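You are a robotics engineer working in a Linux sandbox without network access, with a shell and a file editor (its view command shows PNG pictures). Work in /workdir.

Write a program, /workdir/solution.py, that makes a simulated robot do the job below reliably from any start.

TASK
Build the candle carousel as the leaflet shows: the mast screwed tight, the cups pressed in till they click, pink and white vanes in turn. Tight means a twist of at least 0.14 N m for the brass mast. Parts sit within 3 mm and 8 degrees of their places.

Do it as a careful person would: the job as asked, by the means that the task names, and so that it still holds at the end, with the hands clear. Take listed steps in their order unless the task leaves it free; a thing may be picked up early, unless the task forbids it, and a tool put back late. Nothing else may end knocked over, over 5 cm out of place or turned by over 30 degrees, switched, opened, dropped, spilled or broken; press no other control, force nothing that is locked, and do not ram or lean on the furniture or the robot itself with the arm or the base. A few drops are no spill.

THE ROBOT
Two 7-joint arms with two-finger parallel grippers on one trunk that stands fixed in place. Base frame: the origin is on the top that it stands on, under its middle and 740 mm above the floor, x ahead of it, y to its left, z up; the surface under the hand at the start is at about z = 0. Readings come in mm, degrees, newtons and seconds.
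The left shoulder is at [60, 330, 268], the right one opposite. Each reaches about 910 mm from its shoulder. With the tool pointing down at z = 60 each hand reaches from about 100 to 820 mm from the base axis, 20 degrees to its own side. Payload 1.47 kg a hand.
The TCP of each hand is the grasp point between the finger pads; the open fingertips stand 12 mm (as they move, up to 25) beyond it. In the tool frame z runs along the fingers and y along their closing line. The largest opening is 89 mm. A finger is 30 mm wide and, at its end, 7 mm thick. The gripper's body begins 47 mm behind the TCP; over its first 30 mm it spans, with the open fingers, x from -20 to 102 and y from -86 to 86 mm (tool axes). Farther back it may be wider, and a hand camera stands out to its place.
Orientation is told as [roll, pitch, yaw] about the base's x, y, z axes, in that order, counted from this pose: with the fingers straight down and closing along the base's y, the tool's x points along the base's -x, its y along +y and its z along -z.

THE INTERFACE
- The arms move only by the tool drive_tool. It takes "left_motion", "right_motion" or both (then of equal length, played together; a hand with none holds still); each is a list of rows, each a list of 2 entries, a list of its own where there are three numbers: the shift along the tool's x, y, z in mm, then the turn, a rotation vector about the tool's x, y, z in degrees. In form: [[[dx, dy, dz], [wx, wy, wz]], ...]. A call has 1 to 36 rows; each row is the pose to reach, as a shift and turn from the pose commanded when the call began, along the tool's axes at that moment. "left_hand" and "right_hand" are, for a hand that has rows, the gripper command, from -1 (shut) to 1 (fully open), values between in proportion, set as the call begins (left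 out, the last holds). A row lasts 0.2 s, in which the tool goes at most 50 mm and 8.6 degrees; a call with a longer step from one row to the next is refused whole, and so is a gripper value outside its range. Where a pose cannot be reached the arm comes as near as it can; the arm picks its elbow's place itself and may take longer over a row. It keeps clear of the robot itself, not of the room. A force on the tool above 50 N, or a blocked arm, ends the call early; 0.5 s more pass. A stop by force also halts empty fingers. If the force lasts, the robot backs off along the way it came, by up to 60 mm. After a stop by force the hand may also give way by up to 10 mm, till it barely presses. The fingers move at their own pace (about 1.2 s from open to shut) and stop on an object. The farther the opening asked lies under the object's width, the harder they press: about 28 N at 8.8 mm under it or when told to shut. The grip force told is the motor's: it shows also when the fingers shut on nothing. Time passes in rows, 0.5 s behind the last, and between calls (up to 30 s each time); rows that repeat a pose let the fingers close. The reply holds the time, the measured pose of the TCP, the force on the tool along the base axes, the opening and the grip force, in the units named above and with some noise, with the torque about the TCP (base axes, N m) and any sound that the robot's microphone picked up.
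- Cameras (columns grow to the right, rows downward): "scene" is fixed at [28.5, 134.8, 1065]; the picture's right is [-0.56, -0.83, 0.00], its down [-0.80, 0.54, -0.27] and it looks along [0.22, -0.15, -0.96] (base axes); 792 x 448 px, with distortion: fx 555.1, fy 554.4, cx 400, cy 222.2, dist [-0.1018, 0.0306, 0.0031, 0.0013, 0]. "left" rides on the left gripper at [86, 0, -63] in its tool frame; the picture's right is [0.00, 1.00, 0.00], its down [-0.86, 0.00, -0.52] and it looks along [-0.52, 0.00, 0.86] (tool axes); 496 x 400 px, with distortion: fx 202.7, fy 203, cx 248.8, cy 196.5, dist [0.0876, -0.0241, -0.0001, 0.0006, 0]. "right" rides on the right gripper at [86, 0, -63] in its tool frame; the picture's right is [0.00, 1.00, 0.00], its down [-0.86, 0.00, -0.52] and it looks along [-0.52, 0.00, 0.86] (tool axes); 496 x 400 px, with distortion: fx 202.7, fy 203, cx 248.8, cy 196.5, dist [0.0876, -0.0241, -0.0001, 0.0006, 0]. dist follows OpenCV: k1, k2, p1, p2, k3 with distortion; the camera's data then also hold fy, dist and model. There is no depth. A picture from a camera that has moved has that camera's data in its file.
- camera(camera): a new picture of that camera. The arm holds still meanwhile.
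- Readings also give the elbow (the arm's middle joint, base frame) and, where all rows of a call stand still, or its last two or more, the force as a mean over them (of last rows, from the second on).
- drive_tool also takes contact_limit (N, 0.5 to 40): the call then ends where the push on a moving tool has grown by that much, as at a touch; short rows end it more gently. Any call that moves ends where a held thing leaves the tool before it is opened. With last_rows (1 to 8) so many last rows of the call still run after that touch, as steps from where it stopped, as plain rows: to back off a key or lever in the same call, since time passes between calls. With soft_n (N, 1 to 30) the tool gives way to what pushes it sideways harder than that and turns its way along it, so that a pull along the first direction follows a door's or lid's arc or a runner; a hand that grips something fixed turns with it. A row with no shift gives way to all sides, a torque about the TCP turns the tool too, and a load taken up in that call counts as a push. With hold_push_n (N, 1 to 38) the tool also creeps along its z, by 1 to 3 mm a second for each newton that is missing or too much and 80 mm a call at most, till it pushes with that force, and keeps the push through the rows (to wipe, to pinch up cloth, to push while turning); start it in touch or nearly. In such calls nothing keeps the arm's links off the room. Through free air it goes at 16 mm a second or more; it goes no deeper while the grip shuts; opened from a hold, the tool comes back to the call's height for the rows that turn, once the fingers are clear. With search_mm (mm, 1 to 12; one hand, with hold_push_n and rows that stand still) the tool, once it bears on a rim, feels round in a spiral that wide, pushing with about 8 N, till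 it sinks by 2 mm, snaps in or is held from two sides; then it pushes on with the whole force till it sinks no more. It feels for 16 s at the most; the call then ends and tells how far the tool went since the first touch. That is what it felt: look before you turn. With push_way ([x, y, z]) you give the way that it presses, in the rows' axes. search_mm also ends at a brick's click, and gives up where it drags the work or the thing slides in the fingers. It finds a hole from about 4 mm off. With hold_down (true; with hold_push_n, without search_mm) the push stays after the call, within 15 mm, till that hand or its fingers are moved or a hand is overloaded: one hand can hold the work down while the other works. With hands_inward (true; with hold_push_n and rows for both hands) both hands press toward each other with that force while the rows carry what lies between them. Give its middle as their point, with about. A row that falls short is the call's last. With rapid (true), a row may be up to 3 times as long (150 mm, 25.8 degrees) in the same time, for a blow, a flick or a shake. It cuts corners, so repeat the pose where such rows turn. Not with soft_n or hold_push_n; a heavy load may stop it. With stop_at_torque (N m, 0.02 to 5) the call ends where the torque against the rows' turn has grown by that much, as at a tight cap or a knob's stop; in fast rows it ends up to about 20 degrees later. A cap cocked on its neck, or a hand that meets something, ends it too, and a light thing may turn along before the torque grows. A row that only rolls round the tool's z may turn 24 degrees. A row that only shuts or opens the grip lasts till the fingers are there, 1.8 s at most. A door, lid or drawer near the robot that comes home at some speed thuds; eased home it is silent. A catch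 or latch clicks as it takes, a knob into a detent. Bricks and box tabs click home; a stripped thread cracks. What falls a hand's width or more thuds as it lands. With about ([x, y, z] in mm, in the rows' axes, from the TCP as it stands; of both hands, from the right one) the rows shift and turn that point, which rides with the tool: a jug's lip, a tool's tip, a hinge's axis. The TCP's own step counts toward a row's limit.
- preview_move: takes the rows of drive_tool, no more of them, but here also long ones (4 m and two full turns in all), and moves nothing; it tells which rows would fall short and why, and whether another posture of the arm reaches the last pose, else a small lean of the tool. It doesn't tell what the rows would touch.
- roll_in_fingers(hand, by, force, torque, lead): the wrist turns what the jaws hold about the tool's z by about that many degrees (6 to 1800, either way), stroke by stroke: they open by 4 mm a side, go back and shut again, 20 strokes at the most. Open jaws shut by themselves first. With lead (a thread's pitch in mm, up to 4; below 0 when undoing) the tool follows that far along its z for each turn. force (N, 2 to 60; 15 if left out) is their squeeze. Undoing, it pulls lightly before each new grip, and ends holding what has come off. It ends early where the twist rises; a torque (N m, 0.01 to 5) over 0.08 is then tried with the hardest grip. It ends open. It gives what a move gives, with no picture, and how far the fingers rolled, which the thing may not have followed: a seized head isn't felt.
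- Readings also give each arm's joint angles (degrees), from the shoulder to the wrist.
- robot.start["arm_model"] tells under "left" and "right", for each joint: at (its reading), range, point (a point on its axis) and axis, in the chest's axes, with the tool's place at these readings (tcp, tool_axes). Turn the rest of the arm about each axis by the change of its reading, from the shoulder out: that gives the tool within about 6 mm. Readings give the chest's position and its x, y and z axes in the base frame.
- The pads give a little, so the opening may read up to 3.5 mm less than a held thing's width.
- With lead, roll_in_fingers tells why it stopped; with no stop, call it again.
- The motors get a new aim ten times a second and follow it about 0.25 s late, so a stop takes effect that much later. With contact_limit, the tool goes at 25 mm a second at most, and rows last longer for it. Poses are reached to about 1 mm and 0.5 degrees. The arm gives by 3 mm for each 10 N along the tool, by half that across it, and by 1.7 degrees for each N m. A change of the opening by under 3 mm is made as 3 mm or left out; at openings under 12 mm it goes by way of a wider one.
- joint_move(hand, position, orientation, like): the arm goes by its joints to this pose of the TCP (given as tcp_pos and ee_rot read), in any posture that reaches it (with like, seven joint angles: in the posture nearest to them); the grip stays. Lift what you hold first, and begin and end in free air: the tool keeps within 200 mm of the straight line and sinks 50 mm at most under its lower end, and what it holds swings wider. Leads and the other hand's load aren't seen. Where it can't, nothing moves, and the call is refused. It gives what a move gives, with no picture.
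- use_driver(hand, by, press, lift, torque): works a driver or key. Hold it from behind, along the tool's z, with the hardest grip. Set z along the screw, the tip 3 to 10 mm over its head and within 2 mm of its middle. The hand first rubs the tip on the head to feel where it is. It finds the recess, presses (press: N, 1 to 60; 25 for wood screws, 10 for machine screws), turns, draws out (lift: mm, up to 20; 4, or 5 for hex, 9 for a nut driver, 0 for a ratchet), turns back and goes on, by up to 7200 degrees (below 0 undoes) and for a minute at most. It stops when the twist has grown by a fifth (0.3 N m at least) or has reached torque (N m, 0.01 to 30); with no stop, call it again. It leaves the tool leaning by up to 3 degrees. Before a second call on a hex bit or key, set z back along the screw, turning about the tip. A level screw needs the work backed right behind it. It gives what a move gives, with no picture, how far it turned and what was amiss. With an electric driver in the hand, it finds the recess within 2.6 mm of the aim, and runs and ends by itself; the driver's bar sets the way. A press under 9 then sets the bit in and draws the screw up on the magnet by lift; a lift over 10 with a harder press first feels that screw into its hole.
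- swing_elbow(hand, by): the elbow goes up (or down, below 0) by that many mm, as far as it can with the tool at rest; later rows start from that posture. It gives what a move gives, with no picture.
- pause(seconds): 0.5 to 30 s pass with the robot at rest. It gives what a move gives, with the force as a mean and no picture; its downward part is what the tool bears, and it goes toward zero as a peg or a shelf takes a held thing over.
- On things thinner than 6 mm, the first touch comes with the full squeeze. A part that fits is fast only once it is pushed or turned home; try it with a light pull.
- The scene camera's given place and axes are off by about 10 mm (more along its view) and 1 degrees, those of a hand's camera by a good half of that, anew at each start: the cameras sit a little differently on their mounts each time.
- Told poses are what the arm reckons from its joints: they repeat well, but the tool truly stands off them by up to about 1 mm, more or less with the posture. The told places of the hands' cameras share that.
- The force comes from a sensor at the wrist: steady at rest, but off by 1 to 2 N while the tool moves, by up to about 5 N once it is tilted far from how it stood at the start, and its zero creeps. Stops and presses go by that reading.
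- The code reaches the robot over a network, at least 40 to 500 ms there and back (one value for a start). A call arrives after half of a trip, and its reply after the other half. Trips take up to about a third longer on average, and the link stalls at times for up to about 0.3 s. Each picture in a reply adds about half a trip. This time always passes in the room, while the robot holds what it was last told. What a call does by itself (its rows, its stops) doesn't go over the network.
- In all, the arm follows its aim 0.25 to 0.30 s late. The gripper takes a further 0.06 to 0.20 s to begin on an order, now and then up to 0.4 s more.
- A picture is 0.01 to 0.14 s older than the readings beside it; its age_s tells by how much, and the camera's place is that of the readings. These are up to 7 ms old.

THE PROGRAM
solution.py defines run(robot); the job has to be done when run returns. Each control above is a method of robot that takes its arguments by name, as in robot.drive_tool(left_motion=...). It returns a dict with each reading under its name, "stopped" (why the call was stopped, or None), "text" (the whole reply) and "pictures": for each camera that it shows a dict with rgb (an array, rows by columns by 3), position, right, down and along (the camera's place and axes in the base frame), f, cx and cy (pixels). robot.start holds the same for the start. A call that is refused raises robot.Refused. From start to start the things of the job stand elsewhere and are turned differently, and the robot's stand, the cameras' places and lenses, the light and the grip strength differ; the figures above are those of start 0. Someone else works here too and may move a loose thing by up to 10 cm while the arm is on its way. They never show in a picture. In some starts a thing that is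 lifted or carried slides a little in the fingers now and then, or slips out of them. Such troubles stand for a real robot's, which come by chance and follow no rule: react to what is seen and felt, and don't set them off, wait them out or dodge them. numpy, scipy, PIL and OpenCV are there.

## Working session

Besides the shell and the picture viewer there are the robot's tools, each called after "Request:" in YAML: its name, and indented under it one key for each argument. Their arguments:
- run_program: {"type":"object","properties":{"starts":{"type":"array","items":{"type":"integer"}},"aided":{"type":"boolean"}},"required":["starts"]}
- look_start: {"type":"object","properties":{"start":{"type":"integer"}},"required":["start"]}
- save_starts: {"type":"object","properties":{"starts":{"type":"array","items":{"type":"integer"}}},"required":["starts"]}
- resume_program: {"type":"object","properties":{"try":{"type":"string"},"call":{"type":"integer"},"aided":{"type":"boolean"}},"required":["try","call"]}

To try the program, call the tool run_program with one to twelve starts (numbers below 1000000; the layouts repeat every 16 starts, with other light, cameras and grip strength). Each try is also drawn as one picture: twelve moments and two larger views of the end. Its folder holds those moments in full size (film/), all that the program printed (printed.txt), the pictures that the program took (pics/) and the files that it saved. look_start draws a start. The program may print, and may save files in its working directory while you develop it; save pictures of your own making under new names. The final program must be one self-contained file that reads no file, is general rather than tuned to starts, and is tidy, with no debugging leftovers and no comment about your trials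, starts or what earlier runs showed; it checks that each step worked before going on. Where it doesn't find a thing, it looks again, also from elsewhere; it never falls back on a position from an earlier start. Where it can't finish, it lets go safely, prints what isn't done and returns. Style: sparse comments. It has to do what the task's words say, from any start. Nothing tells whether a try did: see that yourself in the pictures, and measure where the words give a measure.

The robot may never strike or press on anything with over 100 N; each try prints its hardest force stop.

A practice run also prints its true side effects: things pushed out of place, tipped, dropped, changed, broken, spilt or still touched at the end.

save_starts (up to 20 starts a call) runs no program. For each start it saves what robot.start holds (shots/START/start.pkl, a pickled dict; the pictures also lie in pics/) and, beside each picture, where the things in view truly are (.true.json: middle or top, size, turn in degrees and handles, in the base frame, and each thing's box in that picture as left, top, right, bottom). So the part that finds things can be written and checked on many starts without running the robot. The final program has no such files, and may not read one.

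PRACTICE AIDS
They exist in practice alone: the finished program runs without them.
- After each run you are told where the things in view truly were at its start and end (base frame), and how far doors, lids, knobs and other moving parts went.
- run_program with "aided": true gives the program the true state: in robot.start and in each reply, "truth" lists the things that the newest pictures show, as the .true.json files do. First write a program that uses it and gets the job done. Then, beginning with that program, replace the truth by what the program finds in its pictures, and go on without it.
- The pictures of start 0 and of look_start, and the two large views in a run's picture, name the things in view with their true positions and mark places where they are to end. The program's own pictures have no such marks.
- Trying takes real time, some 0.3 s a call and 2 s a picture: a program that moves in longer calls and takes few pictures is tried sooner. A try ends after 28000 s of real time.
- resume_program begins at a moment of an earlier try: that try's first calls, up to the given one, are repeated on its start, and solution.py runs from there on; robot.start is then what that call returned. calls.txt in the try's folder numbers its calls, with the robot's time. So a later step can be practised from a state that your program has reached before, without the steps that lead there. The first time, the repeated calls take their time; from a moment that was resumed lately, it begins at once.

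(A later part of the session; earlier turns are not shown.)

```bash
cd /workdir; cat src/70_build.py
```

```text
# ---------------------------------------------------------------- building

OFFSETS = np.stack(np.meshgrid(*[np.arange(-6, 6.1, 0.25)] * 2, [0.0], indexing="ij"), -1)[:, :, 0]
PATIENCE = 7
ORDER = ("mast", "deck", "cup", "candle", "hub")
THREAD = 1150  # the mast turns by more than this on its way down


def in_place(kind, off):
    """Whether a part that is this far off its seat counts as seated."""
    turn = apart(off, pose())[1] if kind in VANES else angle_between(off[:3, 2], EZ)
    return norm(off[:2, 3]) < 4 and abs(off[2, 3]) < (4 if kind in ("deck", "hub") else 6) and turn < 12


class Builder:
    def __init__(self, robot):
        self.link, self.room = Link(robot), Room()
        self.arms = [Arm(self.link, self.room, hand) for hand in HANDS]
        self.arms[0].partner, self.arms[1].partner = self.arms[::-1]
        self.surveys, self.rolled, self.shun, self.latest = 0, 0, [], None
        self.tight = self.reviewed = False

    # ---- knowing where things are

    def only(self, kind):
        things = self.room.of_kind(kind)
        if not things:
            self.room.stale = True
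            raise Trouble(f"the {kind} is not found")
        return things[0]

    def nearest_arm(self, point):
        return min(self.arms, key=lambda arm: abs(norm((point - arm.chain.shoulder)[:2]) - 330))

    def survey(self):
        """Looks over the whole table and finds all that is not yet mounted."""
        room, views = self.room, []
        for arm in self.arms:
            arm.partner.park()
            arm.set_gap(OPEN)
            for T in arm.lookouts(self.surveys):
                with contextlib.suppress(Trouble):
                    arm.travel(T)
                    views.append(arm.look())
        if not self.surveys:
            self.calibrate(views)
        room.things = [t for t in room.things if t.host or t.kind == "base"]
        self.follow(views, 2000)
        if self.surveys and room.of_kind("base"):
            self.adopt(views)
        doubtful = []
        for kind, count in COUNTS.items():
            missing = count - len(room.of_kind(kind))
            found = find(kind, views, room.things, missing) if missing else []
            sure = [t for t in found[:missing] if t.quality > SURE + 0.08]
            room.things += sure
            doubtful += found[len(sure):][:3 * (missing - len(sure))]
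        self.surveys += 1
        posts = [np.zeros(3)] + [arm.chain.shoulder for arm in self.arms]
        room.map_clutter(views, posts)
        for guess in doubtful:
            if len(room.of_kind(guess.kind)) < COUNTS[guess.kind] and not guess.shape.flat:
                close = self.nearest_arm(guess.centre).inspect(guess.centre, 3)
                thing = seek(guess.kind, close or views, guess.centre, room.things)
                if thing.quality > SURE and not any(thing.clashes(t) for t in room.things):
                    room.things.append(thing)
                    room.map_clutter(views, posts)
        room.stale = False

    def calibrate(self, views):
        """Finds how the cameras sit on the hands, from the base and the trays."""
        things = []
        for kind in FLAT:
            things += find(kind, views, things, 1)[:1]
        for reaches in ((9, 6, 4, 3), (4, 3, 2)):
            fit(things, views, STANDING, reaches=reaches, eyes=[arm.eye for arm in self.arms])
            things = [t for t in things if t.quality > SURE]

    def adopt(self, views):
        """Counts a part as mounted if it is seen in a seat that was taken to be free; only its click tells of a cup."""
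        for kind in ("mast", "deck", "candle", "hub") + VANES:
            for host, seat in self.seats(kind) if kind in ORDER or self.mounted("hub") else ():
                tries = [Thing(kind, host.T @ seat @ pose(R=rot(EZ, turn))) for turn in range(0, SHAPES[kind].period % 360 or 1, 15)]
                thing = max(tries, key=lambda t: self.sighting(t, views))
                if self.sighting(thing, views) > SURE - 0.08:
                    thing.host, thing.seat = host, inv(host.T) @ thing.T
                    self.room.things.append(thing)

    def refit(self, thing, views):
        seen = Thing(thing.kind, thing.T)
        settle(seen, best_views(views, thing.centre), [t for t in self.room.things if t is not thing])
        return seen

    def sighting(self, thing, views):
        """How well a part is seen where it is taken to sit; 0 if it is seen off that place."""
        seen = self.refit(thing, views)
        return seen.quality * in_place(thing.kind, inv(thing.T) @ seen.T)

    def presence(self, thing, views):
        """Above 0 if a part shows in its seat, below 0 if the seat shows without it."""
        votes = [evidence(thing, [view], self.room.things) for view in views] + [0]
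        return 1 if max(votes) > 0.35 or self.sighting(thing, views) > 0.25 else min(votes) + max(votes)

    def track(self, thing, views, within=0):
        """Finds a thing again, with all that it carries; tells whether it was found."""
        others, carried = [t for t in self.room.things if t is not thing], self.room.carried_by(thing)
        close, period = best_views(views, thing.centre) or views, thing.shape.period or 360
        loose = FREE if thing.host is None else HANGING if thing.kind == "hub" else STANDING
        marked = thing.kind in ("base", "hub") and sum(t.kind in VANES + ("cup",) for t in carried) < len(thing.shape.marks)
        turns = sorted(np.arange(-2, 3) * period / 5, key=abs) if marked else [0]
        tries = [Thing(thing.kind, thing.T @ pose(R=rot(EZ, turn))) for turn in turns]
        for trial in tries:
            settle(trial, close, others, (9, 5, 3, 2), loose)
            if thing.kind == "hub":
                trial.quality += sum(support(Thing(t.kind, trial.T @ t.seat), close, 2) for t in carried) / 6
        best = max(tries, key=lambda t: t.quality + 0.02 * (t is tries[0]))
        if best.quality < SURE and within:
            found = find(thing.kind, views, [t for t in others if t.host is None], 1, thing.centre, within)
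            best = max([best] + found, key=lambda t: t.quality)
        if best.quality < SURE - 0.1:
            return False
        close, moved = best_views(views, best.centre, 3), norm(best.centre - thing.centre) > 4
        if not marked and (thing.kind == "hub" or thing.kind == "base" and (within or moved)):
            period = 5
        turns = sorted((best.T @ pose(R=rot(EZ, turn)) for turn in range(0, 360, period)), key=lambda T: apart(T, thing.T)[1])

        def doubt(T):
            parts = [Thing(t.kind, T @ inv(thing.T) @ t.T) for t in carried]
            around = parts + [t for t in others if t not in carried]
            shown = sum(evidence(t, close, around) for t in parts if t.kind not in ("mast", "deck", "hub"))
            return min(apart(T, thing.T)[1], 30) / (200 if moved else 50) - shown
        if thing.kind == "base" and not moved:
            turns = [T for T in turns if apart(T, thing.T)[1] < 46]
        self.room.move(thing, min(turns, key=doubt) if len(turns) > 1 else turns[0])
        thing.quality = best.quality
        return True

    def follow(self, views, within):
        """Finds the base again, and the hub that turns freely on it."""
        for thing in self.room.of_kind("base") + [t for t in self.room.of_kind("hub") if t.host]:
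            if views:
                self.track(thing, views, within * (thing.host is None))

    def study_grip(self, arm, view, way=-EZ):
        """Sees how far the load has slid along that way between the pads."""
        thing, closing = arm.held, arm.tool[:3, 1]
        axes = frame(way - closing * np.dot(closing, way) + 0.01 * arm.tool[:3, 2], closing)
        slide, swivel = (FIXED, 0.3, 4, FIXED, FIXED, FIXED), (1, 0.3, 3, FIXED, 5, FIXED)
        best = max(0.2, support(thing.in_hand(), [view]) - 0.03)
        for starts, loose in (([0], slide), ([-6, 6, 12, 18, 24, 30], slide), ([0] * (thing.kind not in ("cup", "candle")), swivel)):
            trials = [thing.in_hand(start * axes[:, 2]) for start in starts]
            for trial in trials:
                fit([trial], [view], loose, axes, reaches=(7, 4, 2.5, 2))
            for trial in sorted(trials, key=lambda t: t.quality)[-1:]:
                if trial.quality > best:
                    thing.T, best = trial.T, trial.quality
            best = max(0.35, support(thing.in_hand(), [view]) + 0.12)
        arm.grip = inv(thing.T) @ arm.tool

    # ---- where things belong

    def seats(self, kind):
        """The free seats for a part of this kind: the thing that has each, and the pose in its frame."""
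        host = self.only("hub" if kind in VANES else "base")
        if kind in VANES:
            seats = [(host, pose(SLOT_RADIUS * heading(a) + HUB_FACE * EZ, rot(EZ, a))) for a in range(0, 360, 60)]
            for vane in self.room.carried_by(host):
                seats = [(h, s) for h, s in seats if round(apart(s, vane.seat)[1] / 60) % 2 == (vane.kind != kind)]
        elif kind == "candle":
            seats = [(cup, pose(CUP_FLOOR * EZ)) for cup in self.room.of_kind("cup") if cup.host]
        elif kind == "cup":
            seats = [(host, pose(HOLE_RADIUS * heading(a) + (BASE_TOP - CUP_STEM) * EZ)) for a in (0, 90, 180, 270)]
        else:
            seats = [(host, pose(EZ * (BASE_TOP + {"mast": 0, "deck": BOSS_TOP, "hub": MAST_TOP - HUB_BORE}[kind])))]
        return [(h, s) for h, s in seats if not any(t.host is h and apart(s, t.seat)[0] < 5 for t in self.room.of_kind(kind))]

    def plan(self, thing):
        seats = self.seats(thing.kind)
        turns = [0] if thing.kind in VANES else range(0, 360, 15 if len(seats) == 1 else 30)
        return Plan(self.arms, thing, [levelled(h.T @ s) @ pose(R=rot(EZ, turn)) for h, s in seats for turn in turns])

    def on_top(self, thing):
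        """Whether it can be lifted without another loose part."""
        others = [t for t in self.room.loose(*ROUND, *VANES) if t is not thing]
        pts = apply(thing.T, thing.shape.points)
        return all(clearance(others, pts + h * EZ, 5).min() > 0 for h in (6, 9, 12, 16, 20, 25, 30))

    # ---- taking

    def fetch(self, kinds):
        """Picks up a part of one of these kinds: the colours in turn, and first what the rotor would come to cover."""
        middle = self.only("base").centre
        things = self.room.loose(*[k for k in kinds if self.mounted(k) < COUNTS[k]])
        things.sort(key=lambda t: (not self.on_top(t), t.kind == self.latest, norm((t.centre - middle)[:2])))
        for thing, slides in [(t, 0) for t in things] + [(t, 2) for t in things]:
            pick, views = self.prepare(thing, slides)
            if pick:
                self.shun.append((pick.arm, pick.grasp.family))
                self.take(thing, pick, views)
                return pick.arm
        self.room.stale = True
        raise Trouble(f"no {kinds[0]} is found where it can be taken")

    def prepare(self, thing, slides):
        """Chooses a grasp from close views; a thing that offers none is slid into the open so many times at most."""
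        for _ in range(slides + 1):
            choice = self.plan(thing).best_pick(self.shun) or slides and self.plan(thing).best_slide()
            if not choice:
                break
            views = self.close_views(choice.arm, thing)
            self.confirm(thing, views)
            pick = self.plan(thing).best_pick(self.shun)
            if pick:
                return pick, views
            choice = slides and self.plan(thing).best_slide()
            if choice:
                self.slide(thing, choice)
        return None, []

    def close_views(self, arm, thing):
        arm.set_gap(OPEN)
        return arm.inspect(thing.centre) or arm.partner.inspect(thing.centre)

    def slide(self, thing, choice):
        arm = choice.arm
        arm.partner.park()
        arm.set_gap(0)
        arm.travel(backed(shifted(choice.tool, 6 * EZ), 50), choice)
        self.room.stale = True
        if arm.move(shifted(choice.tool, 6 * EZ), 5, contact_limit=4) or not arm.shift(-14 * EZ, 1.5, contact_limit=2):
            raise Trouble(f"the fingertips did not touch down by the {thing.kind}")
        way = arm.tool[:3, :3].T @ choice.goal
        arm.drive([STILL] * 4 + [[(way * k / 25).tolist(), [0, 0, 0]] for k in range(1, 26)],
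                  hold_push_n=2, push_way=(-arm.tool[2, :3]).tolist(), contact_limit=8)
        arm.shift(6 * EZ, 3)
        arm.withdraw(50, 10)
        thing.T = shifted(thing.T, choice.goal / 2)
        views = self.close_views(arm, thing)
        if not (views and self.track(thing, views, 90)):
            raise Trouble(f"the {thing.kind} is not found after sliding it")
        self.room.stale = False

    def confirm(self, thing, views):
        before = thing.centre
        if not (views and self.track(thing, views)) or norm(thing.centre - before) > 12:
            self.room.stale = True
            raise Trouble(f"the {thing.kind} is not where it was")

    def take(self, thing, pick, views):
        arm, grasp = pick.arm, pick.grasp
        arm.partner.park()
        arm.set_gap(grasp.opening)
        arm.travel(backed(pick.tool, 60), pick)
        view = arm.look()
        self.confirm(thing, [view] + views)
        if misfit(thing, [view.behind(self.room.things, thing)]) > 0.6:
            self.room.stale = True
            raise Trouble(f"the {thing.kind} has been moved")
        goal = thing.T @ grasp.T
        self.room.stale = True
        arm.steer(backed(goal, 30), goal[:3, 2])
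        if arm.move(goal, 5, contact_limit=4) and apart(arm.tool, goal)[0] > 3:
            raise Trouble(f"the fingers met something beside the {thing.kind}")
        self.close(arm, thing, grasp)
        arm.shift(25 * EZ, 5)
        arm.shift(45 * EZ, 15)
        self.room.stale = False
        self.study_grip(arm, arm.look())

    def close(self, arm, thing, grasp):
        """Shuts the fingers; the pads square the thing up and centre it."""
        arm.drive([STILL] * 3, 0)
        if not grasp.width - min(3.5, 0.6 * grasp.width) < arm.gap < grasp.width + 3:
            raise Trouble(f"the fingers did not close on the {thing.kind}")
        off = inv(thing.T @ grasp.T) @ arm.tool
        arm.held, arm.grasp = thing, grasp
        arm.grip = grasp.T @ pose(off[:3, 3] * [1, 0, 1], rot(EY, rotvec(off[:3, :3])[1]))
        thing.T = arm.tool @ inv(arm.grip)

    def pass_over(self, giver, plan, second):
        taker, thing = giver.partner, giver.held
        give, take = plan.meeting(giver, second)
        taker.park()
        giver.travel(give.tool, give)
        self.study_grip(giver, giver.look())
        taker.set_gap(second.opening)
        taker.travel(backed(thing.T @ second.T, 110), take)
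        taker.move(backed(thing.T @ second.T, 50), 20)
        seen = thing.in_hand()
        fit([seen], [giver.look(), taker.look()], reaches=(8, 5, 3, 2))
        if seen.quality > 0.3 and apart(seen.T, thing.T)[0] < 8:
            thing.T, giver.grip = seen.T, inv(seen.T) @ giver.tool
        goal = thing.T @ second.T
        taker.steer(backed(goal, 25), goal[:3, 2])
        if taker.move(goal, 5, contact_limit=4) and apart(taker.tool, goal)[0] > 3:
            raise Trouble("the hands touched")
        self.close(taker, thing, second)
        giver.held = None
        giver.set_gap(giver.grasp.opening)
        giver.withdraw(40, 8)
        giver.withdraw(70, 25)
        view = taker.look()
        self.study_grip(taker, view, -view.camera[:3, 1])
        giver.park()
        return taker

    # ---- putting

    def put(self, arm, choice):
        thing, fitting = arm.held, FITTINGS[arm.held.kind]
        host, seat = min(self.seats(thing.kind), key=lambda pair: apart(pair[0].T @ pair[1], choice.goal)[0])
        seat = seat @ pose(R=rot(EZ, bearing(choice.goal[:3, 0]) - bearing((host.T @ seat)[:3, 0])))
        arm.partner.park()
        arm.travel(shifted(choice.tool, (fitting.entry + 45) * EZ), choice)
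        self.link.clicked = False
        self.insert(arm, host, seat)
        self.drive_home(arm)
        arm.held = None
        thing.T, thing.host, thing.seat = host.T @ seat, host, seat
        arm.set_gap(arm.grasp.width + fitting.release)
        if thing.kind == "mast" and arm.grasp.width == 8:
            arm.steer(shifted(thing.T @ arm.grasp.T, 4 * EZ), np.zeros(3))
            self.run_down(arm)
        arm.withdraw(20, 5)
        arm.withdraw(30, 15)
        if thing.kind != "cup":
            self.check(arm, thing)

    def insert(self, arm, host, seat):
        """Tries the likeliest spot for the hole; each miss rules that spot out."""
        thing, fitting = arm.held, FITTINGS[arm.held.kind]
        tip, spread = thing.shape.low[2] * EZ, OFFSETS ** 2 @ [1, 2.5 if thing.kind in VANES else 1, 0]
        prior = np.exp(-spread / 1.6) + 0.05 * np.exp(-spread / 10)
        odds, views, way = prior, [], -EZ
        for attempt in range(-1, 12):
            views.append(arm.look())
            self.study_grip(arm, views[-1], way)
            self.locate(arm, host, views)
            goal = levelled(host.T @ seat)
            spot = OFFSETS.reshape(-1, 3)[ndimage.gaussian_filter(odds, 2.5 * fitting.play).argmax()]
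            if attempt < 0:
                arm.move(goal @ pose((fitting.entry + 20) * EZ) @ arm.grip, 12, contact_limit=5)
                continue
            touched = arm.steer(goal @ pose(spot + (fitting.entry + 4) * EZ) @ arm.grip, -EZ, 4)
            if not touched and self.sink(arm, goal[2, 3]):
                return
            miss = apply(inv(goal) @ thing.T, tip) - OFFSETS
            odds = odds * (1 - 0.92 * np.exp(-((miss[..., :2] / fitting.play) ** 4).sum(2)))
            early, way = thing.T[2, 3] - goal[2, 3] - fitting.entry, -EZ
            if early > 2.5 or thing.kind in VANES and -fitting.left < early < -2.5:
                thing.T, odds, way = shifted(thing.T, -early * EZ), prior, np.cross(EZ, arm.tool[:3, 1])
                arm.grip = inv(thing.T) @ arm.tool
            arm.shift((goal[2, 3] + fitting.entry + 18 - thing.T[2, 3]) * EZ, 4)
            views.clear()
        raise Trouble(f"the {thing.kind} does not go in")

    def sink(self, arm, level):
        """Lowers the load till it touches; tells whether it went in."""
        thing, fitting = arm.held, FITTINGS[arm.held.kind]
        for _ in range(8):
            left = thing.T[2, 3] - level
            if 35 < left < fitting.entry - 20:
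                arm.shift((20 - left) * EZ, 5, contact_limit=6)
            elif arm.shift(-min(left + 7, 36) * EZ, 1.5, contact_limit=3):
                left = thing.T[2, 3] - level
                if left < fitting.left:
                    return True
                on_rim = thing.kind in VANES and abs(left - fitting.entry) < 2.5
                arm.press(fitting.coax, 4, **{"search_mm": 3} if on_rim else {})
                if thing.T[2, 3] - level > left - 2.5:
                    break
            elif left < 29:
                break
        return False

    def drive_home(self, arm):
        kind = arm.held.kind
        push = FITTINGS[kind].push
        if push:
            arm.press(push)
            if kind == "cup" and not self.link.clicked:
                arm.press(push + 9, 8)
            arm.ease()
            if kind == "cup" and not self.link.clicked:
                raise Trouble("the cup does not click")

    def locate(self, arm, host, views):
        """Finds the thing that has the seat in these views; else looks for it from higher up and breaks off."""
        before = host.T
        if self.track(host, views) and np.dot(apart(before, host.T), [1, 0.4]) < 10:
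            return
        arm.get_clear()
        self.follow(arm.inspect(self.only("base").centre, 3, 380), 170)
        raise Trouble("the carousel is not where it was")

    def check(self, arm, thing):
        """Looks whether a part is in its seat, in doubt from more sides; gives the views."""
        arm.set_gap(max(arm.gap, 30))
        for count, distance, within, need in ((2, 190, 0, 0.5), (4, 240, 170, -0.3)):
            views = arm.inspect(thing.centre, count, distance)
            self.follow(views, within)
            if self.presence(thing, views) > need:
                return views
        for part in [thing] + self.room.carried_by(thing):
            part.host = None
        self.room.stale = True
        raise Trouble(f"the {thing.kind} is not seen in its place")

    def review(self):
        """A last look at all the parts that only rest in their seats."""
        base = self.only("base")
        arm = self.nearest_arm(base.centre)
        views = arm.inspect(base.centre + 100 * EZ, 3, 260)
        self.follow(views, 170)
        for thing in self.room.of_kind("hub", "candle", *VANES):
            if self.presence(thing, views) < -0.3:
                self.check(arm, thing)
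        self.reviewed = True

    def lay_down(self, arm):
        """Sets the load on a free spot of the mat; a round part is stood up if it can be."""
        thing, room = arm.held, self.room
        arm.partner.park()
        solids, cells = arm.obstacles(), GRID[::8, ::8][room.mat[::8, ::8]]
        free = np.minimum(clearance(solids, cells, 64), room.SPREADS[(room.tops[tuple(cell_of(cells).T)][:, 1:] == 0).sum(1)])
        posts = np.minimum(clearance(room.trunk + [a.column for a in self.arms], cells, 150), 150)
        spots = cells[np.argsort(np.linalg.norm(cells - [330, 0, 0], axis=1) - 8 * free - 4 * posts)[:6]]
        turns = [tool_down(0, pitch) @ arm.grip[:3, :3].T for pitch in (0, -25, 25, -45)] + [np.eye(3)] * (thing.kind in ROUND)
        choices = []
        for spot, R, yaw in itertools.product(spots, turns, range(0, 360, 45)):
            T = pose(spot, rot(EZ, yaw) @ R) @ pose(-thing.shape.centre)
            T = shifted(T, -apply(T, thing.shape.points)[:, 2].min() * EZ)
            if arm.slack(solids, T @ arm.grip, arm.grasp.opening) > 0:
                fall = 0 if thing.kind in ROUND and T[2, 2] > 0.999 else apply(T, thing.shape.centre)[2]
                choices.append(Choice(fall / 3 + norm(spot - spots[0]) / 100, T @ arm.grip))
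        for choice in itertools.islice(arm.reachable(choices, lambda T: shifted(T, 100 * EZ), solids), 0, 12, 3):
            with contextlib.suppress(Trouble):
                arm.travel(shifted(choice.tool, 50 * EZ), choice)
                break
        else:
            raise Trouble(f"there is no room to lay the {thing.kind} down")
        self.set_down(arm)

    def set_down(self, arm):
        """Lowers the load onto what lies under it, and lets go."""
        if arm.held:
            arm.shift(-(apply(arm.held.T, arm.held.shape.points)[:, 2].min() + 4) * EZ, 3, contact_limit=3)
        arm.held, self.room.stale = None, True
        arm.set_gap(arm.grasp.opening + 6)
        arm.withdraw(60, 10)

    # ---- the mast

    def run_down(self, arm):
        """Spins the mast down its thread with the fingertips."""
        for _ in range(7):
            reply = arm.act("roll_in_fingers", hand=arm.hand, by=1800, force=16, torque=0.05, lead=1.0)
            arm.aim, rolled = arm.tool, abs(reply["fingers rolled"])
            self.rolled += rolled
            if reply["stopped"] and (self.rolled > THREAD or rolled < 20):
                break

    def reach_mast(self, grips, opening):
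        """Brings a hand round the mounted mast in one of these grips."""
        mast, choices = self.only("mast"), []
        for arm in self.arms:
            solids, found = arm.scenery(), []
            for grip in grips:
                T, turned_on = mast.T @ grip, mast.T @ pose(R=rot(EZ, -30)) @ grip
                slack = arm.least_slack(solids, [T, turned_on, backed(T, 30), backed(T, 60), backed(turned_on, 60)], opening)
                if slack > 0:
                    found.append(Choice(max(6 - slack, 0), T, goal=inv(pose(mast.T[:3, 3])) @ T))
            choices += itertools.islice(arm.reachable(found, lambda T: backed(T, 90), solids), 1)
        if not choices:
            raise Trouble("no hand gets at the mast")
        choice = min(choices, key=lambda c: c.cost)
        arm = choice.arm
        arm.partner.park()
        arm.set_gap(opening)
        arm.travel(backed(choice.tool, 75), choice)
        self.locate(arm, mast.host, [arm.look()])
        goal = pose(mast.T[:3, 3]) @ choice.goal
        arm.steer(backed(goal, 50), goal[:3, 2])
        if arm.move(goal, 5, contact_limit=5):
            raise Trouble("the fingers met the mast")
        return arm, goal

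    def twist(self):
        """Takes the mast by its wide foot and turns it; tells whether the twist is there."""
        centre = np.array([-2.0, 0, 13])
        turns = [tool_down(yaw, -38) for yaw in range(0, 360, 15)]
        arm, goal = self.reach_mast([pose(25 * EZ - R @ centre, R) for R in turns], 40)
        for _ in range(6):
            arm.move(goal, 5, contact_limit=5)
            arm.drive([STILL] * 3, 0)
            if abs(arm.gap - 24) > 3:
                raise Trouble("the fingers did not close on the foot of the mast")
            down = -arm.tool[2, :3]
            arm.press(10)
            reply = arm.drive([[[0, 0, 0], (down * a).tolist()] for a in range(1, 31)], hold_push_n=10, push_way=down.tolist(),
                              about=centre.tolist(), stop_at_torque=0.22)
            arm.ease()
            arm.set_gap(40)
            tight = "torque grew" in (reply["stopped"] or "")
            if tight:
                break
        arm.withdraw(75, 15)
        return arm, tight

    def tighten(self):
        mast = self.only("mast")
        if self.rolled < THREAD:
            arm, _ = self.reach_mast([g.T for g in grasps("mast") if g.width == 8], 24)
            self.run_down(arm)
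            arm.withdraw(60, 10)
        arm, tight = self.twist()
        self.rolled = 0
        if not tight:
            raise Trouble("the mast is not tight yet")
        if self.refit(mast, self.check(arm, mast)).T[2, 3] > mast.T[2, 3] + 2.4:
            raise Trouble("the mast is not down on the base")
        self.tight = True

    # ---- the whole job

    def mount(self, *kinds):
        arm = next((a for a in self.arms if a.held), None) or self.fetch(kinds)
        for _ in range(3):
            plan = self.plan(arm.held)
            choice = arm.grasp.final and plan.put(arm, arm.grip, arm.grasp.width, -2.5)
            if choice:
                self.put(arm, choice)
                self.shun, self.latest = [], plan.thing.kind
                return
            present = copy.copy(arm.grasp)
            present.T, present.final = arm.grip, False
            second = plan.onward(arm, present)[1]
            if second is None:
                break
            arm = self.pass_over(arm, plan, second)
        kind = arm.held.kind
        self.lay_down(arm)
        raise Trouble(f"the {kind} has to be taken afresh")

    def mounted(self, kind):
        return sum(t.host is not None for t in self.room.of_kind(kind))

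    def steps_left(self):
        """The leaflet's steps that are still to do, in their order."""
        steps = [(f"mount a {kind}", functools.partial(self.mount, kind))
                 for kind in ORDER for _ in range(COUNTS[kind] - self.mounted(kind))]
        if not self.tight:
            steps.insert(1 - self.mounted("mast"), ("tighten the mast", self.tighten))
        steps += [(f"mount a {kind}", functools.partial(self.mount, *VANES)) for kind in VANES for _ in range(COUNTS[kind] - self.mounted(kind))]
        return steps + [("look the carousel over", self.review)] * (not self.reviewed)

    def step(self):
        if self.room.stale and not any(arm.held for arm in self.arms):
            self.survey()
        if self.steps_left():
            self.steps_left()[0][1]()

    def recover(self, let_go):
        """Gets the hands away from the work, and lays a load down if told to."""
        for arm in sorted(self.arms, key=lambda arm: arm.held is not None):
            with contextlib.suppress(Trouble):
                arm.get_clear()
                if arm.held and let_go:
                    self.lay_down(arm)
        self.room.stale |= let_go

    def rise(self):
        for arm in self.arms:
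            arm.move(raised(arm.tool, 380))

    def build(self):
        self.rise()
        setbacks = collections.Counter()
        while self.steps_left() and max(setbacks.values(), default=0) < PATIENCE:
            stage = len(self.steps_left())
            try:
                self.step()
            except Trouble as trouble:
                print(f"Setback: {trouble}.")
                setbacks[stage] += 1
                self.recover(let_go=setbacks[stage] % 3 == 0)
        self.recover(let_go=True)
        for arm in self.arms:
            with contextlib.suppress(Trouble):
                if arm.held:
                    self.set_down(arm)
                arm.park()
        left = [name for name, _ in self.steps_left()]
        print("Not done: " + ", ".join(left) + "." if left else "The carousel is built.")


def run(robot):
    Builder(robot).build()
```

```bash
cd /workdir; cat src/50_arm.py
```

```text
# ---------------------------------------------------------------- moving

OPEN = 88.8
STILL = [[0, 0, 0], [0, 0, 0]]
LINK_RADII = (58, 58, 58, 64, 54, 52, 52, 52, 62, 46)
SHYNESS = 65  # how far the robot keeps one arm from the other
HEIGHTS = (0, 140, 200, 270, 340, 400, 470, 540)
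Choice = collections.namedtuple("Choice", "cost tool grasp goal arm posture", defaults=(None,) * 4)


class Trouble(Exception):
    """A step did not work out."""


class Refusal(Trouble):
    """The robot did not take an order."""


class Link:
    """The robot, its newest readings, and whether a click has been heard."""

    def __init__(self, robot):
        self.robot, self.now, self.clicked = robot, robot.start, False

    def call(self, name, **options):
        try:
            reply = getattr(self.robot, name)(**options)
        except self.robot.Refused as refusal:
            raise Refusal(f"{name} was refused: {refusal}") from refusal
        if "left_tcp_pos" in reply:
            self.now = reply
        self.clicked |= "snap" in reply.get("text", "")
        return reply


class Arm:
    def __init__(self, link, room, hand):
        self.link, self.room, self.hand = link, room, hand
        self.side = 1 if hand == "left" else -1
        self.chain, self.eye = Chain(link.now, hand), Eye()
        foot = pose(self.chain.shoulder * [1, 1, 0])
        self.column = Solid(Shape([turned([(82, 0), (82, 330)])]), foot)
        self.girth = Solid(Shape([turned([(82, 90), (130, 170), (130, 330)])]), foot)
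        self.aim, self.opening, self.partner, self.parked = self.tool, OPEN, None, False
        self.held, self.grasp, self.grip, self.barred = None, None, None, []
        view = View(link.now["pictures"][hand], self.eye, self.tool, self.gap)
        fit([], [view], reaches=(30, 30, 15, 8, 4, 2), eyes=[self.eye])
        self.mount = inv(self.tool) @ view.camera
        self.body = hand_body(self.mount)
        self.cloud = functools.lru_cache(maxsize=None)(self.make_cloud)
        self.berth = pose([330, self.side * 650, 420], tool_down(self.side * 190))
        self.home = self.chain.postures([pose([390, self.side * 230, 420], tool_down(180))])[0][0]
        self.resting = self.solids(self.berth, OPEN, self.chain.postures([self.berth])[0][0], SHYNESS)

    @property
    def tool(self):
        return tcp_of(self.link.now, self.hand)

    @property
    def posture(self):
        return np.array(self.link.now[self.hand + "_joint angles"], float)

    @property
    def gap(self):
        return self.link.now[self.hand + "_finger_gap"]

    @property
    def meant(self):
        """The pose last aimed at, unless the tool has left it."""
        distance, angle = apart(self.aim, self.tool)
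        return self.aim if distance < 3 and angle < 2 else self.tool

    @property
    def commanded(self):
        """An estimate of the pose from which the robot counts the next rows."""
        return blend(self.meant, self.tool, 0.5)

    def look(self):
        return View(self.link.call("camera", camera=self.hand)["pictures"][self.hand], self.eye, self.tool, self.gap)

    # ---- keeping clear

    def make_cloud(self, gap):
        """Points on the hand, and how much room each needs."""
        parts = [shape.points for shape in fingers(gap) + (self.body,)]
        return np.concatenate(parts), np.repeat([1.0, 3.0, 5.0], [len(p) for p in parts])

    def joints(self, q):
        """Centres of the balls that stand for the links."""
        T, places, axes = (a[0] for a in self.chain.forward(q))
        forearm = axes[4] * np.dot(axes[4], places[3] - places[4])
        return np.array([places[0] + s * (places[2] - places[0]) for s in (0.4, 0.7, 1)] + [places[3]]
                        + [places[4] + s * forearm for s in (0.9, 0.67, 0.45, 0.22, 0)] + [apply(T, [0, 0, -235])])

    def hand_solids(self, T, gap):
        return [Solid(shape, T) for shape in fingers(round(gap)) + (self.body,)]

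    def solids(self, T, gap, q, extra=0):
        links = [Solid(ball(r + extra), pose(c)) for r, c in zip(LINK_RADII, self.joints(q))]
        return self.hand_solids(T, gap) + [self.column, self.girth] + links

    def obstacles(self, skip=(), partner=None):
        other = self.partner
        things = [t for t in self.room.things if t is not self.held and t not in skip]
        if partner is None:
            partner = other.solids(other.tool, other.gap, other.posture, SHYNESS * other.parked)
        return things + self.room.trunk + partner

    def scenery(self, skip=()):
        """What is in the way once the other arm is parked."""
        return self.obstacles(skip, self.partner.resting)

    def slack(self, solids, T, gap, q=None, laden=False):
        """The least room that the hand, the links and the load have to spare."""
        pts, need = self.cloud(round(gap))
        spare = [self.room.clearance(solids + [self.column], apply(T, pts), 20) - need]
        spare += [np.dot(apart(T, barred), [1, 1.5]) - 10 for barred in self.barred]
        if laden:
            spare.append(self.room.clearance(solids, apply(T @ inv(self.grip), self.held.shape.points), 16))
        if q is not None:
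            spare.append(self.link_slack(solids, q))
        return min(s.min() for s in spare)

    def link_slack(self, solids, q):
        return (self.room.clearance(solids, self.joints(q), 88) - LINK_RADII).min()

    def least_slack(self, solids, poses, gap):
        least = math.inf
        for T in poses:
            least = min(least, self.slack(solids, T, gap))
            if least < -3:
                break
        return least

    def passable(self, solids, poses, postures, margin, ends=(0, -1)):
        """Whether a way keeps a fair margin, apart from near these ends."""
        def spare(k):
            return self.slack(solids, poses[k], self.gap, postures[k], self.held is not None)
        steps = np.diff(np.array(poses), axis=0)
        run = np.cumsum(np.append(0, np.linalg.norm(steps[:, :3] * [80, 80, 80, 1], axis=(1, 2))))
        need = np.min([np.full(len(run), margin)] + [spare(k) + 0.05 * np.abs(run - run[k]) for k in ends], 0) - 1.5
        return all(spare(k) > need[k] for k in np.argsort(np.arange(len(poses)) % 4, kind="stable"))

    def reachable(self, choices, onward, solids):
        """The choices that the arm reaches and can leave again by onward, the cheapest first."""
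        def crowding(T):
            return 5 * ramp(norm((T[:3, 3] - self.partner.chain.shoulder)[:2]), 300, 130)
        found = [c._replace(cost=c.cost + crowding(c.tool) + self.chain.strain(q)[0], arm=self, posture=q)
                 for c, postures in zip(choices, self.chain.postures([c.tool for c in choices])) for q in postures[:2]]
        if found:
            before = np.array([c.posture for c in found])
            after, ok = self.chain.refine(np.array([onward(c.tool) for c in found]), before, steps=12)
            ok &= (np.abs(after - before).max(1) < 50) & (np.minimum(self.chain.margin(before), self.chain.margin(after)) > 5)
            found = sorted(itertools.compress(found, ok), key=lambda c: c.cost)
        return (c for c in found if self.link_slack(solids, c.posture) > 4)

    # ---- driving

    def act(self, name, **options):
        """Makes a call and checks that the load is still in the fingers."""
        self.parked = False
        reply = self.link.call(name, **options)
        if self.held is not None:
            self.held.T = self.tool @ inv(self.grip)
            if self.gap < 0.6 * self.grasp.width - 0.2:
                lost, self.held = self.held, None
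                self.room.things.remove(lost)
                self.room.stale = True
                raise Trouble(f"the {lost.kind} left the fingers")
        return reply

    def drive(self, rows, gap=None, **options):
        if gap is not None:
            options[self.hand + "_hand"] = float(np.clip(2 * gap / OPEN - 1, -1, 1))
        return self.act("drive_tool", **{self.hand + "_motion": rows}, **options)

    def move(self, goal, step=35, again=True, **options):
        """Goes there in a straight line; tells whether a touch ended the move."""
        poses = line(self.commanded, goal, step, min(7, step))
        for first in range(0, len(poses), 35):
            part, origin = poses[first:first + 35], self.commanded
            rows = [inv(origin) @ T for T in part + part[-1:]]
            self.aim = part[-1]
            stopped = self.drive([[T[:3, 3].tolist(), rotvec(T[:3, :3]).tolist()] for T in rows], **options)["stopped"]
            if stopped:
                self.aim = self.tool
                if "contact_limit" in options and "as was asked" in stopped:
                    return True
                raise Trouble(f"the {self.hand} arm was stopped: {stopped}")
        if np.dot(apart(self.tool, goal), [1, 1.5]) < 6:
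            return False
        if not again or apart(self.tool, goal)[0] > 15:
            self.barred.append(line(self.tool, goal, 8, 5)[0])
            raise Trouble(f"the {self.hand} arm fell short")
        self.aim = self.tool
        return self.move(goal, step, False, **options)

    def shift(self, d, step=35, **options):
        return self.move(shifted(self.meant, d), step, **options)

    def set_gap(self, gap):
        self.opening = gap
        if abs(gap - self.gap) > 2.5:
            self.drive([STILL] * 2, gap)

    def press(self, force, rows=6, **options):
        self.drive([STILL] * rows, hold_push_n=force, push_way=(-self.tool[2, :3]).tolist(), **options)
        self.aim = self.tool

    def ease(self):
        """Takes the push off the tool."""
        for _ in range(3):
            push = self.link.now[self.hand + "_wrist_force"][2]
            if push > 5:
                self.drive([[(0.3 * push * self.tool[2, :3]).tolist(), [0, 0, 0]]] * 3)
        self.aim = self.tool

    def swing(self, posture):
        """Goes there by the joints, in short legs that keep to the arc."""
        span = np.abs(posture - self.posture).max()
        self.aim = self.chain.forward(posture)[0][0]
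        angles = Rotation.from_matrix(self.aim[:3, :3] @ DOWN).as_euler("xyz", degrees=True)
        if span < 55:
            try:
                self.act("joint_move", hand=self.hand, position=self.aim[:3, 3].tolist(), orientation=angles.tolist(), like=posture.tolist())
                return
            except Refusal:
                if span < 20:
                    raise
        for leg in np.linspace(self.posture, posture, max(int(span / 45) + 2, 3))[1:]:
            self.swing(leg)

    def trace(self, corners, q):
        """Poses and postures along straight lines, or None where the arm cannot follow."""
        poses = corners[:1] + [T for a, b in zip(corners, corners[1:]) for T in line(a, b, 14, 5)]
        postures = self.chain.follow(q, poses)
        if postures is not None and self.chain.margin(postures).min() > min(self.chain.margin(q), 6) - 1:
            return poses, postures
        return None

    def climb(self, T, height):
        """The corners of a way up from that pose that ends within easy reach."""
        out = (T[:3, 3] - 200 * T[:3, 2] - self.chain.shoulder) * [1, 1, 0]
        pull = (np.clip(norm(out), 230, 560) - norm(out)) * unit(out) * (height > 200)
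        if norm(pull) < 10:
            return [T, raised(T, height)]
        return [T, raised(T, min(height, 170)), shifted(raised(T, height), pull)]

    def way_out(self, solids, T, q, height=340, margin=6):
        """Corners and last posture of a free way up, with a step aside if need be."""
        start = bearing([400, self.side * 150, 0] - T[:3, 3])
        asides = [size * heading(start + turn) + lift * EZ
                  for size, lift in ((45, 30), (100, 110)) for turn in (0, 60, -60, 120, -120, 180)]
        for aside in [np.zeros(3)] + asides:
            corners = [T] + self.climb(shifted(T, aside), height)
            way = self.trace(corners, q)
            if way and self.passable(solids, *way, margin, [0]):
                return corners, way[1][-1]
        return None

    def can_leave(self, T, q):
        return self.way_out(self.scenery(), T, q) is not None

    def leads_on(self, solids, T, q, choice):
        """Whether the links get from there to the chosen pose."""
        way = choice and self.trace([T, choice.tool], q)
        return not choice or way and min(self.link_slack(solids, q) for q in way[1]) > 2

    def travel(self, goal, choice=None, again=True):
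        """Goes there through free air (straight, over the top, or else by the joints), ready to go on to the choice."""
        postures = [choice.posture] if choice else self.chain.postures([goal])[0][:1]
        solids, lowest = self.obstacles(), min(self.tool[2, 3], goal[2, 3], 365)
        heights = [h for h in HEIGHTS if not 0 < h < lowest + 15]
        for q, (margin, leeway), height in itertools.product(postures, ((9, 28), (3, 45)), heights):
            rise, fall = self.climb(self.tool, height), self.climb(goal, height)
            halfway = self.chain.forward((self.posture + q) / 2)[0][0]
            halfway[:3, 3] = (rise[-1] + fall[-1])[:3, 3] / 2
            corners = rise + [halfway] * int(abs(q - self.posture)[6] > 100) + fall[::-1]
            way = self.trace(corners, self.posture)
            near = way and np.abs(way[1][-1] - q).max() < leeway
            if near and self.leads_on(solids, goal, way[1][-1], choice) and self.passable(solids, *way, margin):
                return self.glide(corners)
            ups = (self.way_out(solids, self.tool, self.posture, h, margin) for h in (height, 260, 190))
            up = height > 330 and next(filter(None, ups), None)
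            down = up and self.way_out(solids, goal, q, height, margin)
            stops = down and self.detour(solids, up[1], down[1], margin)
            if stops:
                self.glide(up[0])
                with contextlib.suppress(Refusal):
                    for stop in stops:
                        self.swing(stop)
                    return self.glide(down[0][::-1])
        if again and abs(self.posture[2]) > 40:
            self.act("swing_elbow", hand=self.hand, by=150)
            return self.travel(goal, choice, False)
        raise Trouble(f"the {self.hand} arm finds no free way")

    def detour(self, solids, first, last, margin):
        """Postures that lead from the first to the last, by way of open space if need be."""
        ways = [[last]]
        for k in (6, 4):
            before, after = np.append(self.home[:k], first[k:]), np.append(self.home[:k], last[k:])
            ways += [[after, last], [before, last], [before, after, last]]
        for stray in np.random.default_rng(1).normal(size=(12, 7)) * [25, 12, 10, 20, 25, 25, 25]:
            ways.append([np.clip((self.home + last) / 2 + stray, self.chain.low + 10, self.chain.high - 10), last])
        for stops in ways:
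            arc = np.concatenate([np.linspace(a, b, 24) for a, b in zip([first] + stops, stops)])
            swept = list(self.chain.forward(arc)[0])
            if all(self.passable(solids, [shifted(T, -sag * EZ) for T in swept], arc, margin) for sag in (0, 40)):
                return stops
        return None

    def glide(self, corners):
        for corner in corners:
            if np.dot(apart(self.tool, corner), [1, 1.5]) > 2.5:
                self.move(corner, 40 if self.held is None else 30)

    def steer(self, goal, way, steps=2):
        """Comes in along that way in short steps, each of which takes out half of the error; tells of a touch."""
        return any(self.move(shifted(goal, -2.2 * k * way), 12, contact_limit=5) for k in range(steps, -1, -1))

    def withdraw(self, distance, step):
        self.move(backed(self.meant, distance), step)

    def get_clear(self):
        """Draws empty fingers back, or lifts the load, till there is room around them."""
        def spare(d):
            return self.slack(solids, shifted(self.tool, d), self.gap, laden=self.held is not None)
        solids = self.obstacles()
        for _ in range(6):
            now = spare(0 * EZ)
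            if now > 11:
                break
            if self.held is None:
                self.set_gap(max(self.gap, self.opening))
            ways = [EZ if self.held else -self.tool[:3, 2], EZ] + [unit(heading(a) + 0.2 * EZ) for a in range(0, 360, 45)]
            way = next((w for w in ways if min(spare(s * w) for s in (10, 20, 30)) > min(now - 3, 0)), ways[0])
            self.shift(30 * way, 5, contact_limit=8)

    def park(self):
        if not self.parked:
            self.travel(self.berth)
            self.parked = True

    # ---- looking

    def lookouts(self, turn):
        """Tool poses for pictures of this arm's half of the table; each turn gives others."""
        lanes = np.array([630, 420, 210] if self.side > 0 else [-420, -210, 0]) + (0, -90, 70)[turn % 3]
        for x, yaw, ys in ((480, 180, lanes), (250, 70, lanes[::-1])):
            for y in ys:
                R = tool_down(self.side * (yaw + (0, 50, 25)[turn % 3]) + (y - self.side * 330) / 8, 15)
                yield pose([x, y, 360] - R @ self.mount[:3, 3], R)

    def inspect(self, point, count=2, distance=190):
        """Pictures of that place from a few sides."""
        self.partner.park()
        solids, views, taken = self.obstacles(), [], []
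        choices = []
        for far, pitch, yaw in itertools.product((0, 55, 130), (0, -22), range(0, 360, 30)):
            T = pose(point, tool_down(yaw, pitch)) @ pose(-self.mount[:3, 3] - (distance + far) * self.mount[:3, 2])
            if self.slack(solids, T, self.gap, laden=self.held is not None) > 10:
                choices.append(Choice(far / 25 - pitch / 11, T))
        choices = list(self.reachable(choices, lambda T: shifted(T, 60 * EZ), solids))
        for _ in range(count + 3):
            choices = [c for c in choices if all(apart(c.tool, T)[1] > 55 for T in taken)]
            if choices and len(views) < count:
                choice = min(choices, key=lambda c: c.cost + np.abs(c.posture - self.posture).max() / 60)
                taken.append(choice.tool)
                if self.can_leave(choice.tool, choice.posture):
                    with contextlib.suppress(Trouble):
                        self.travel(choice.tool, choice)
                        views.append(self.look())
        return views
```

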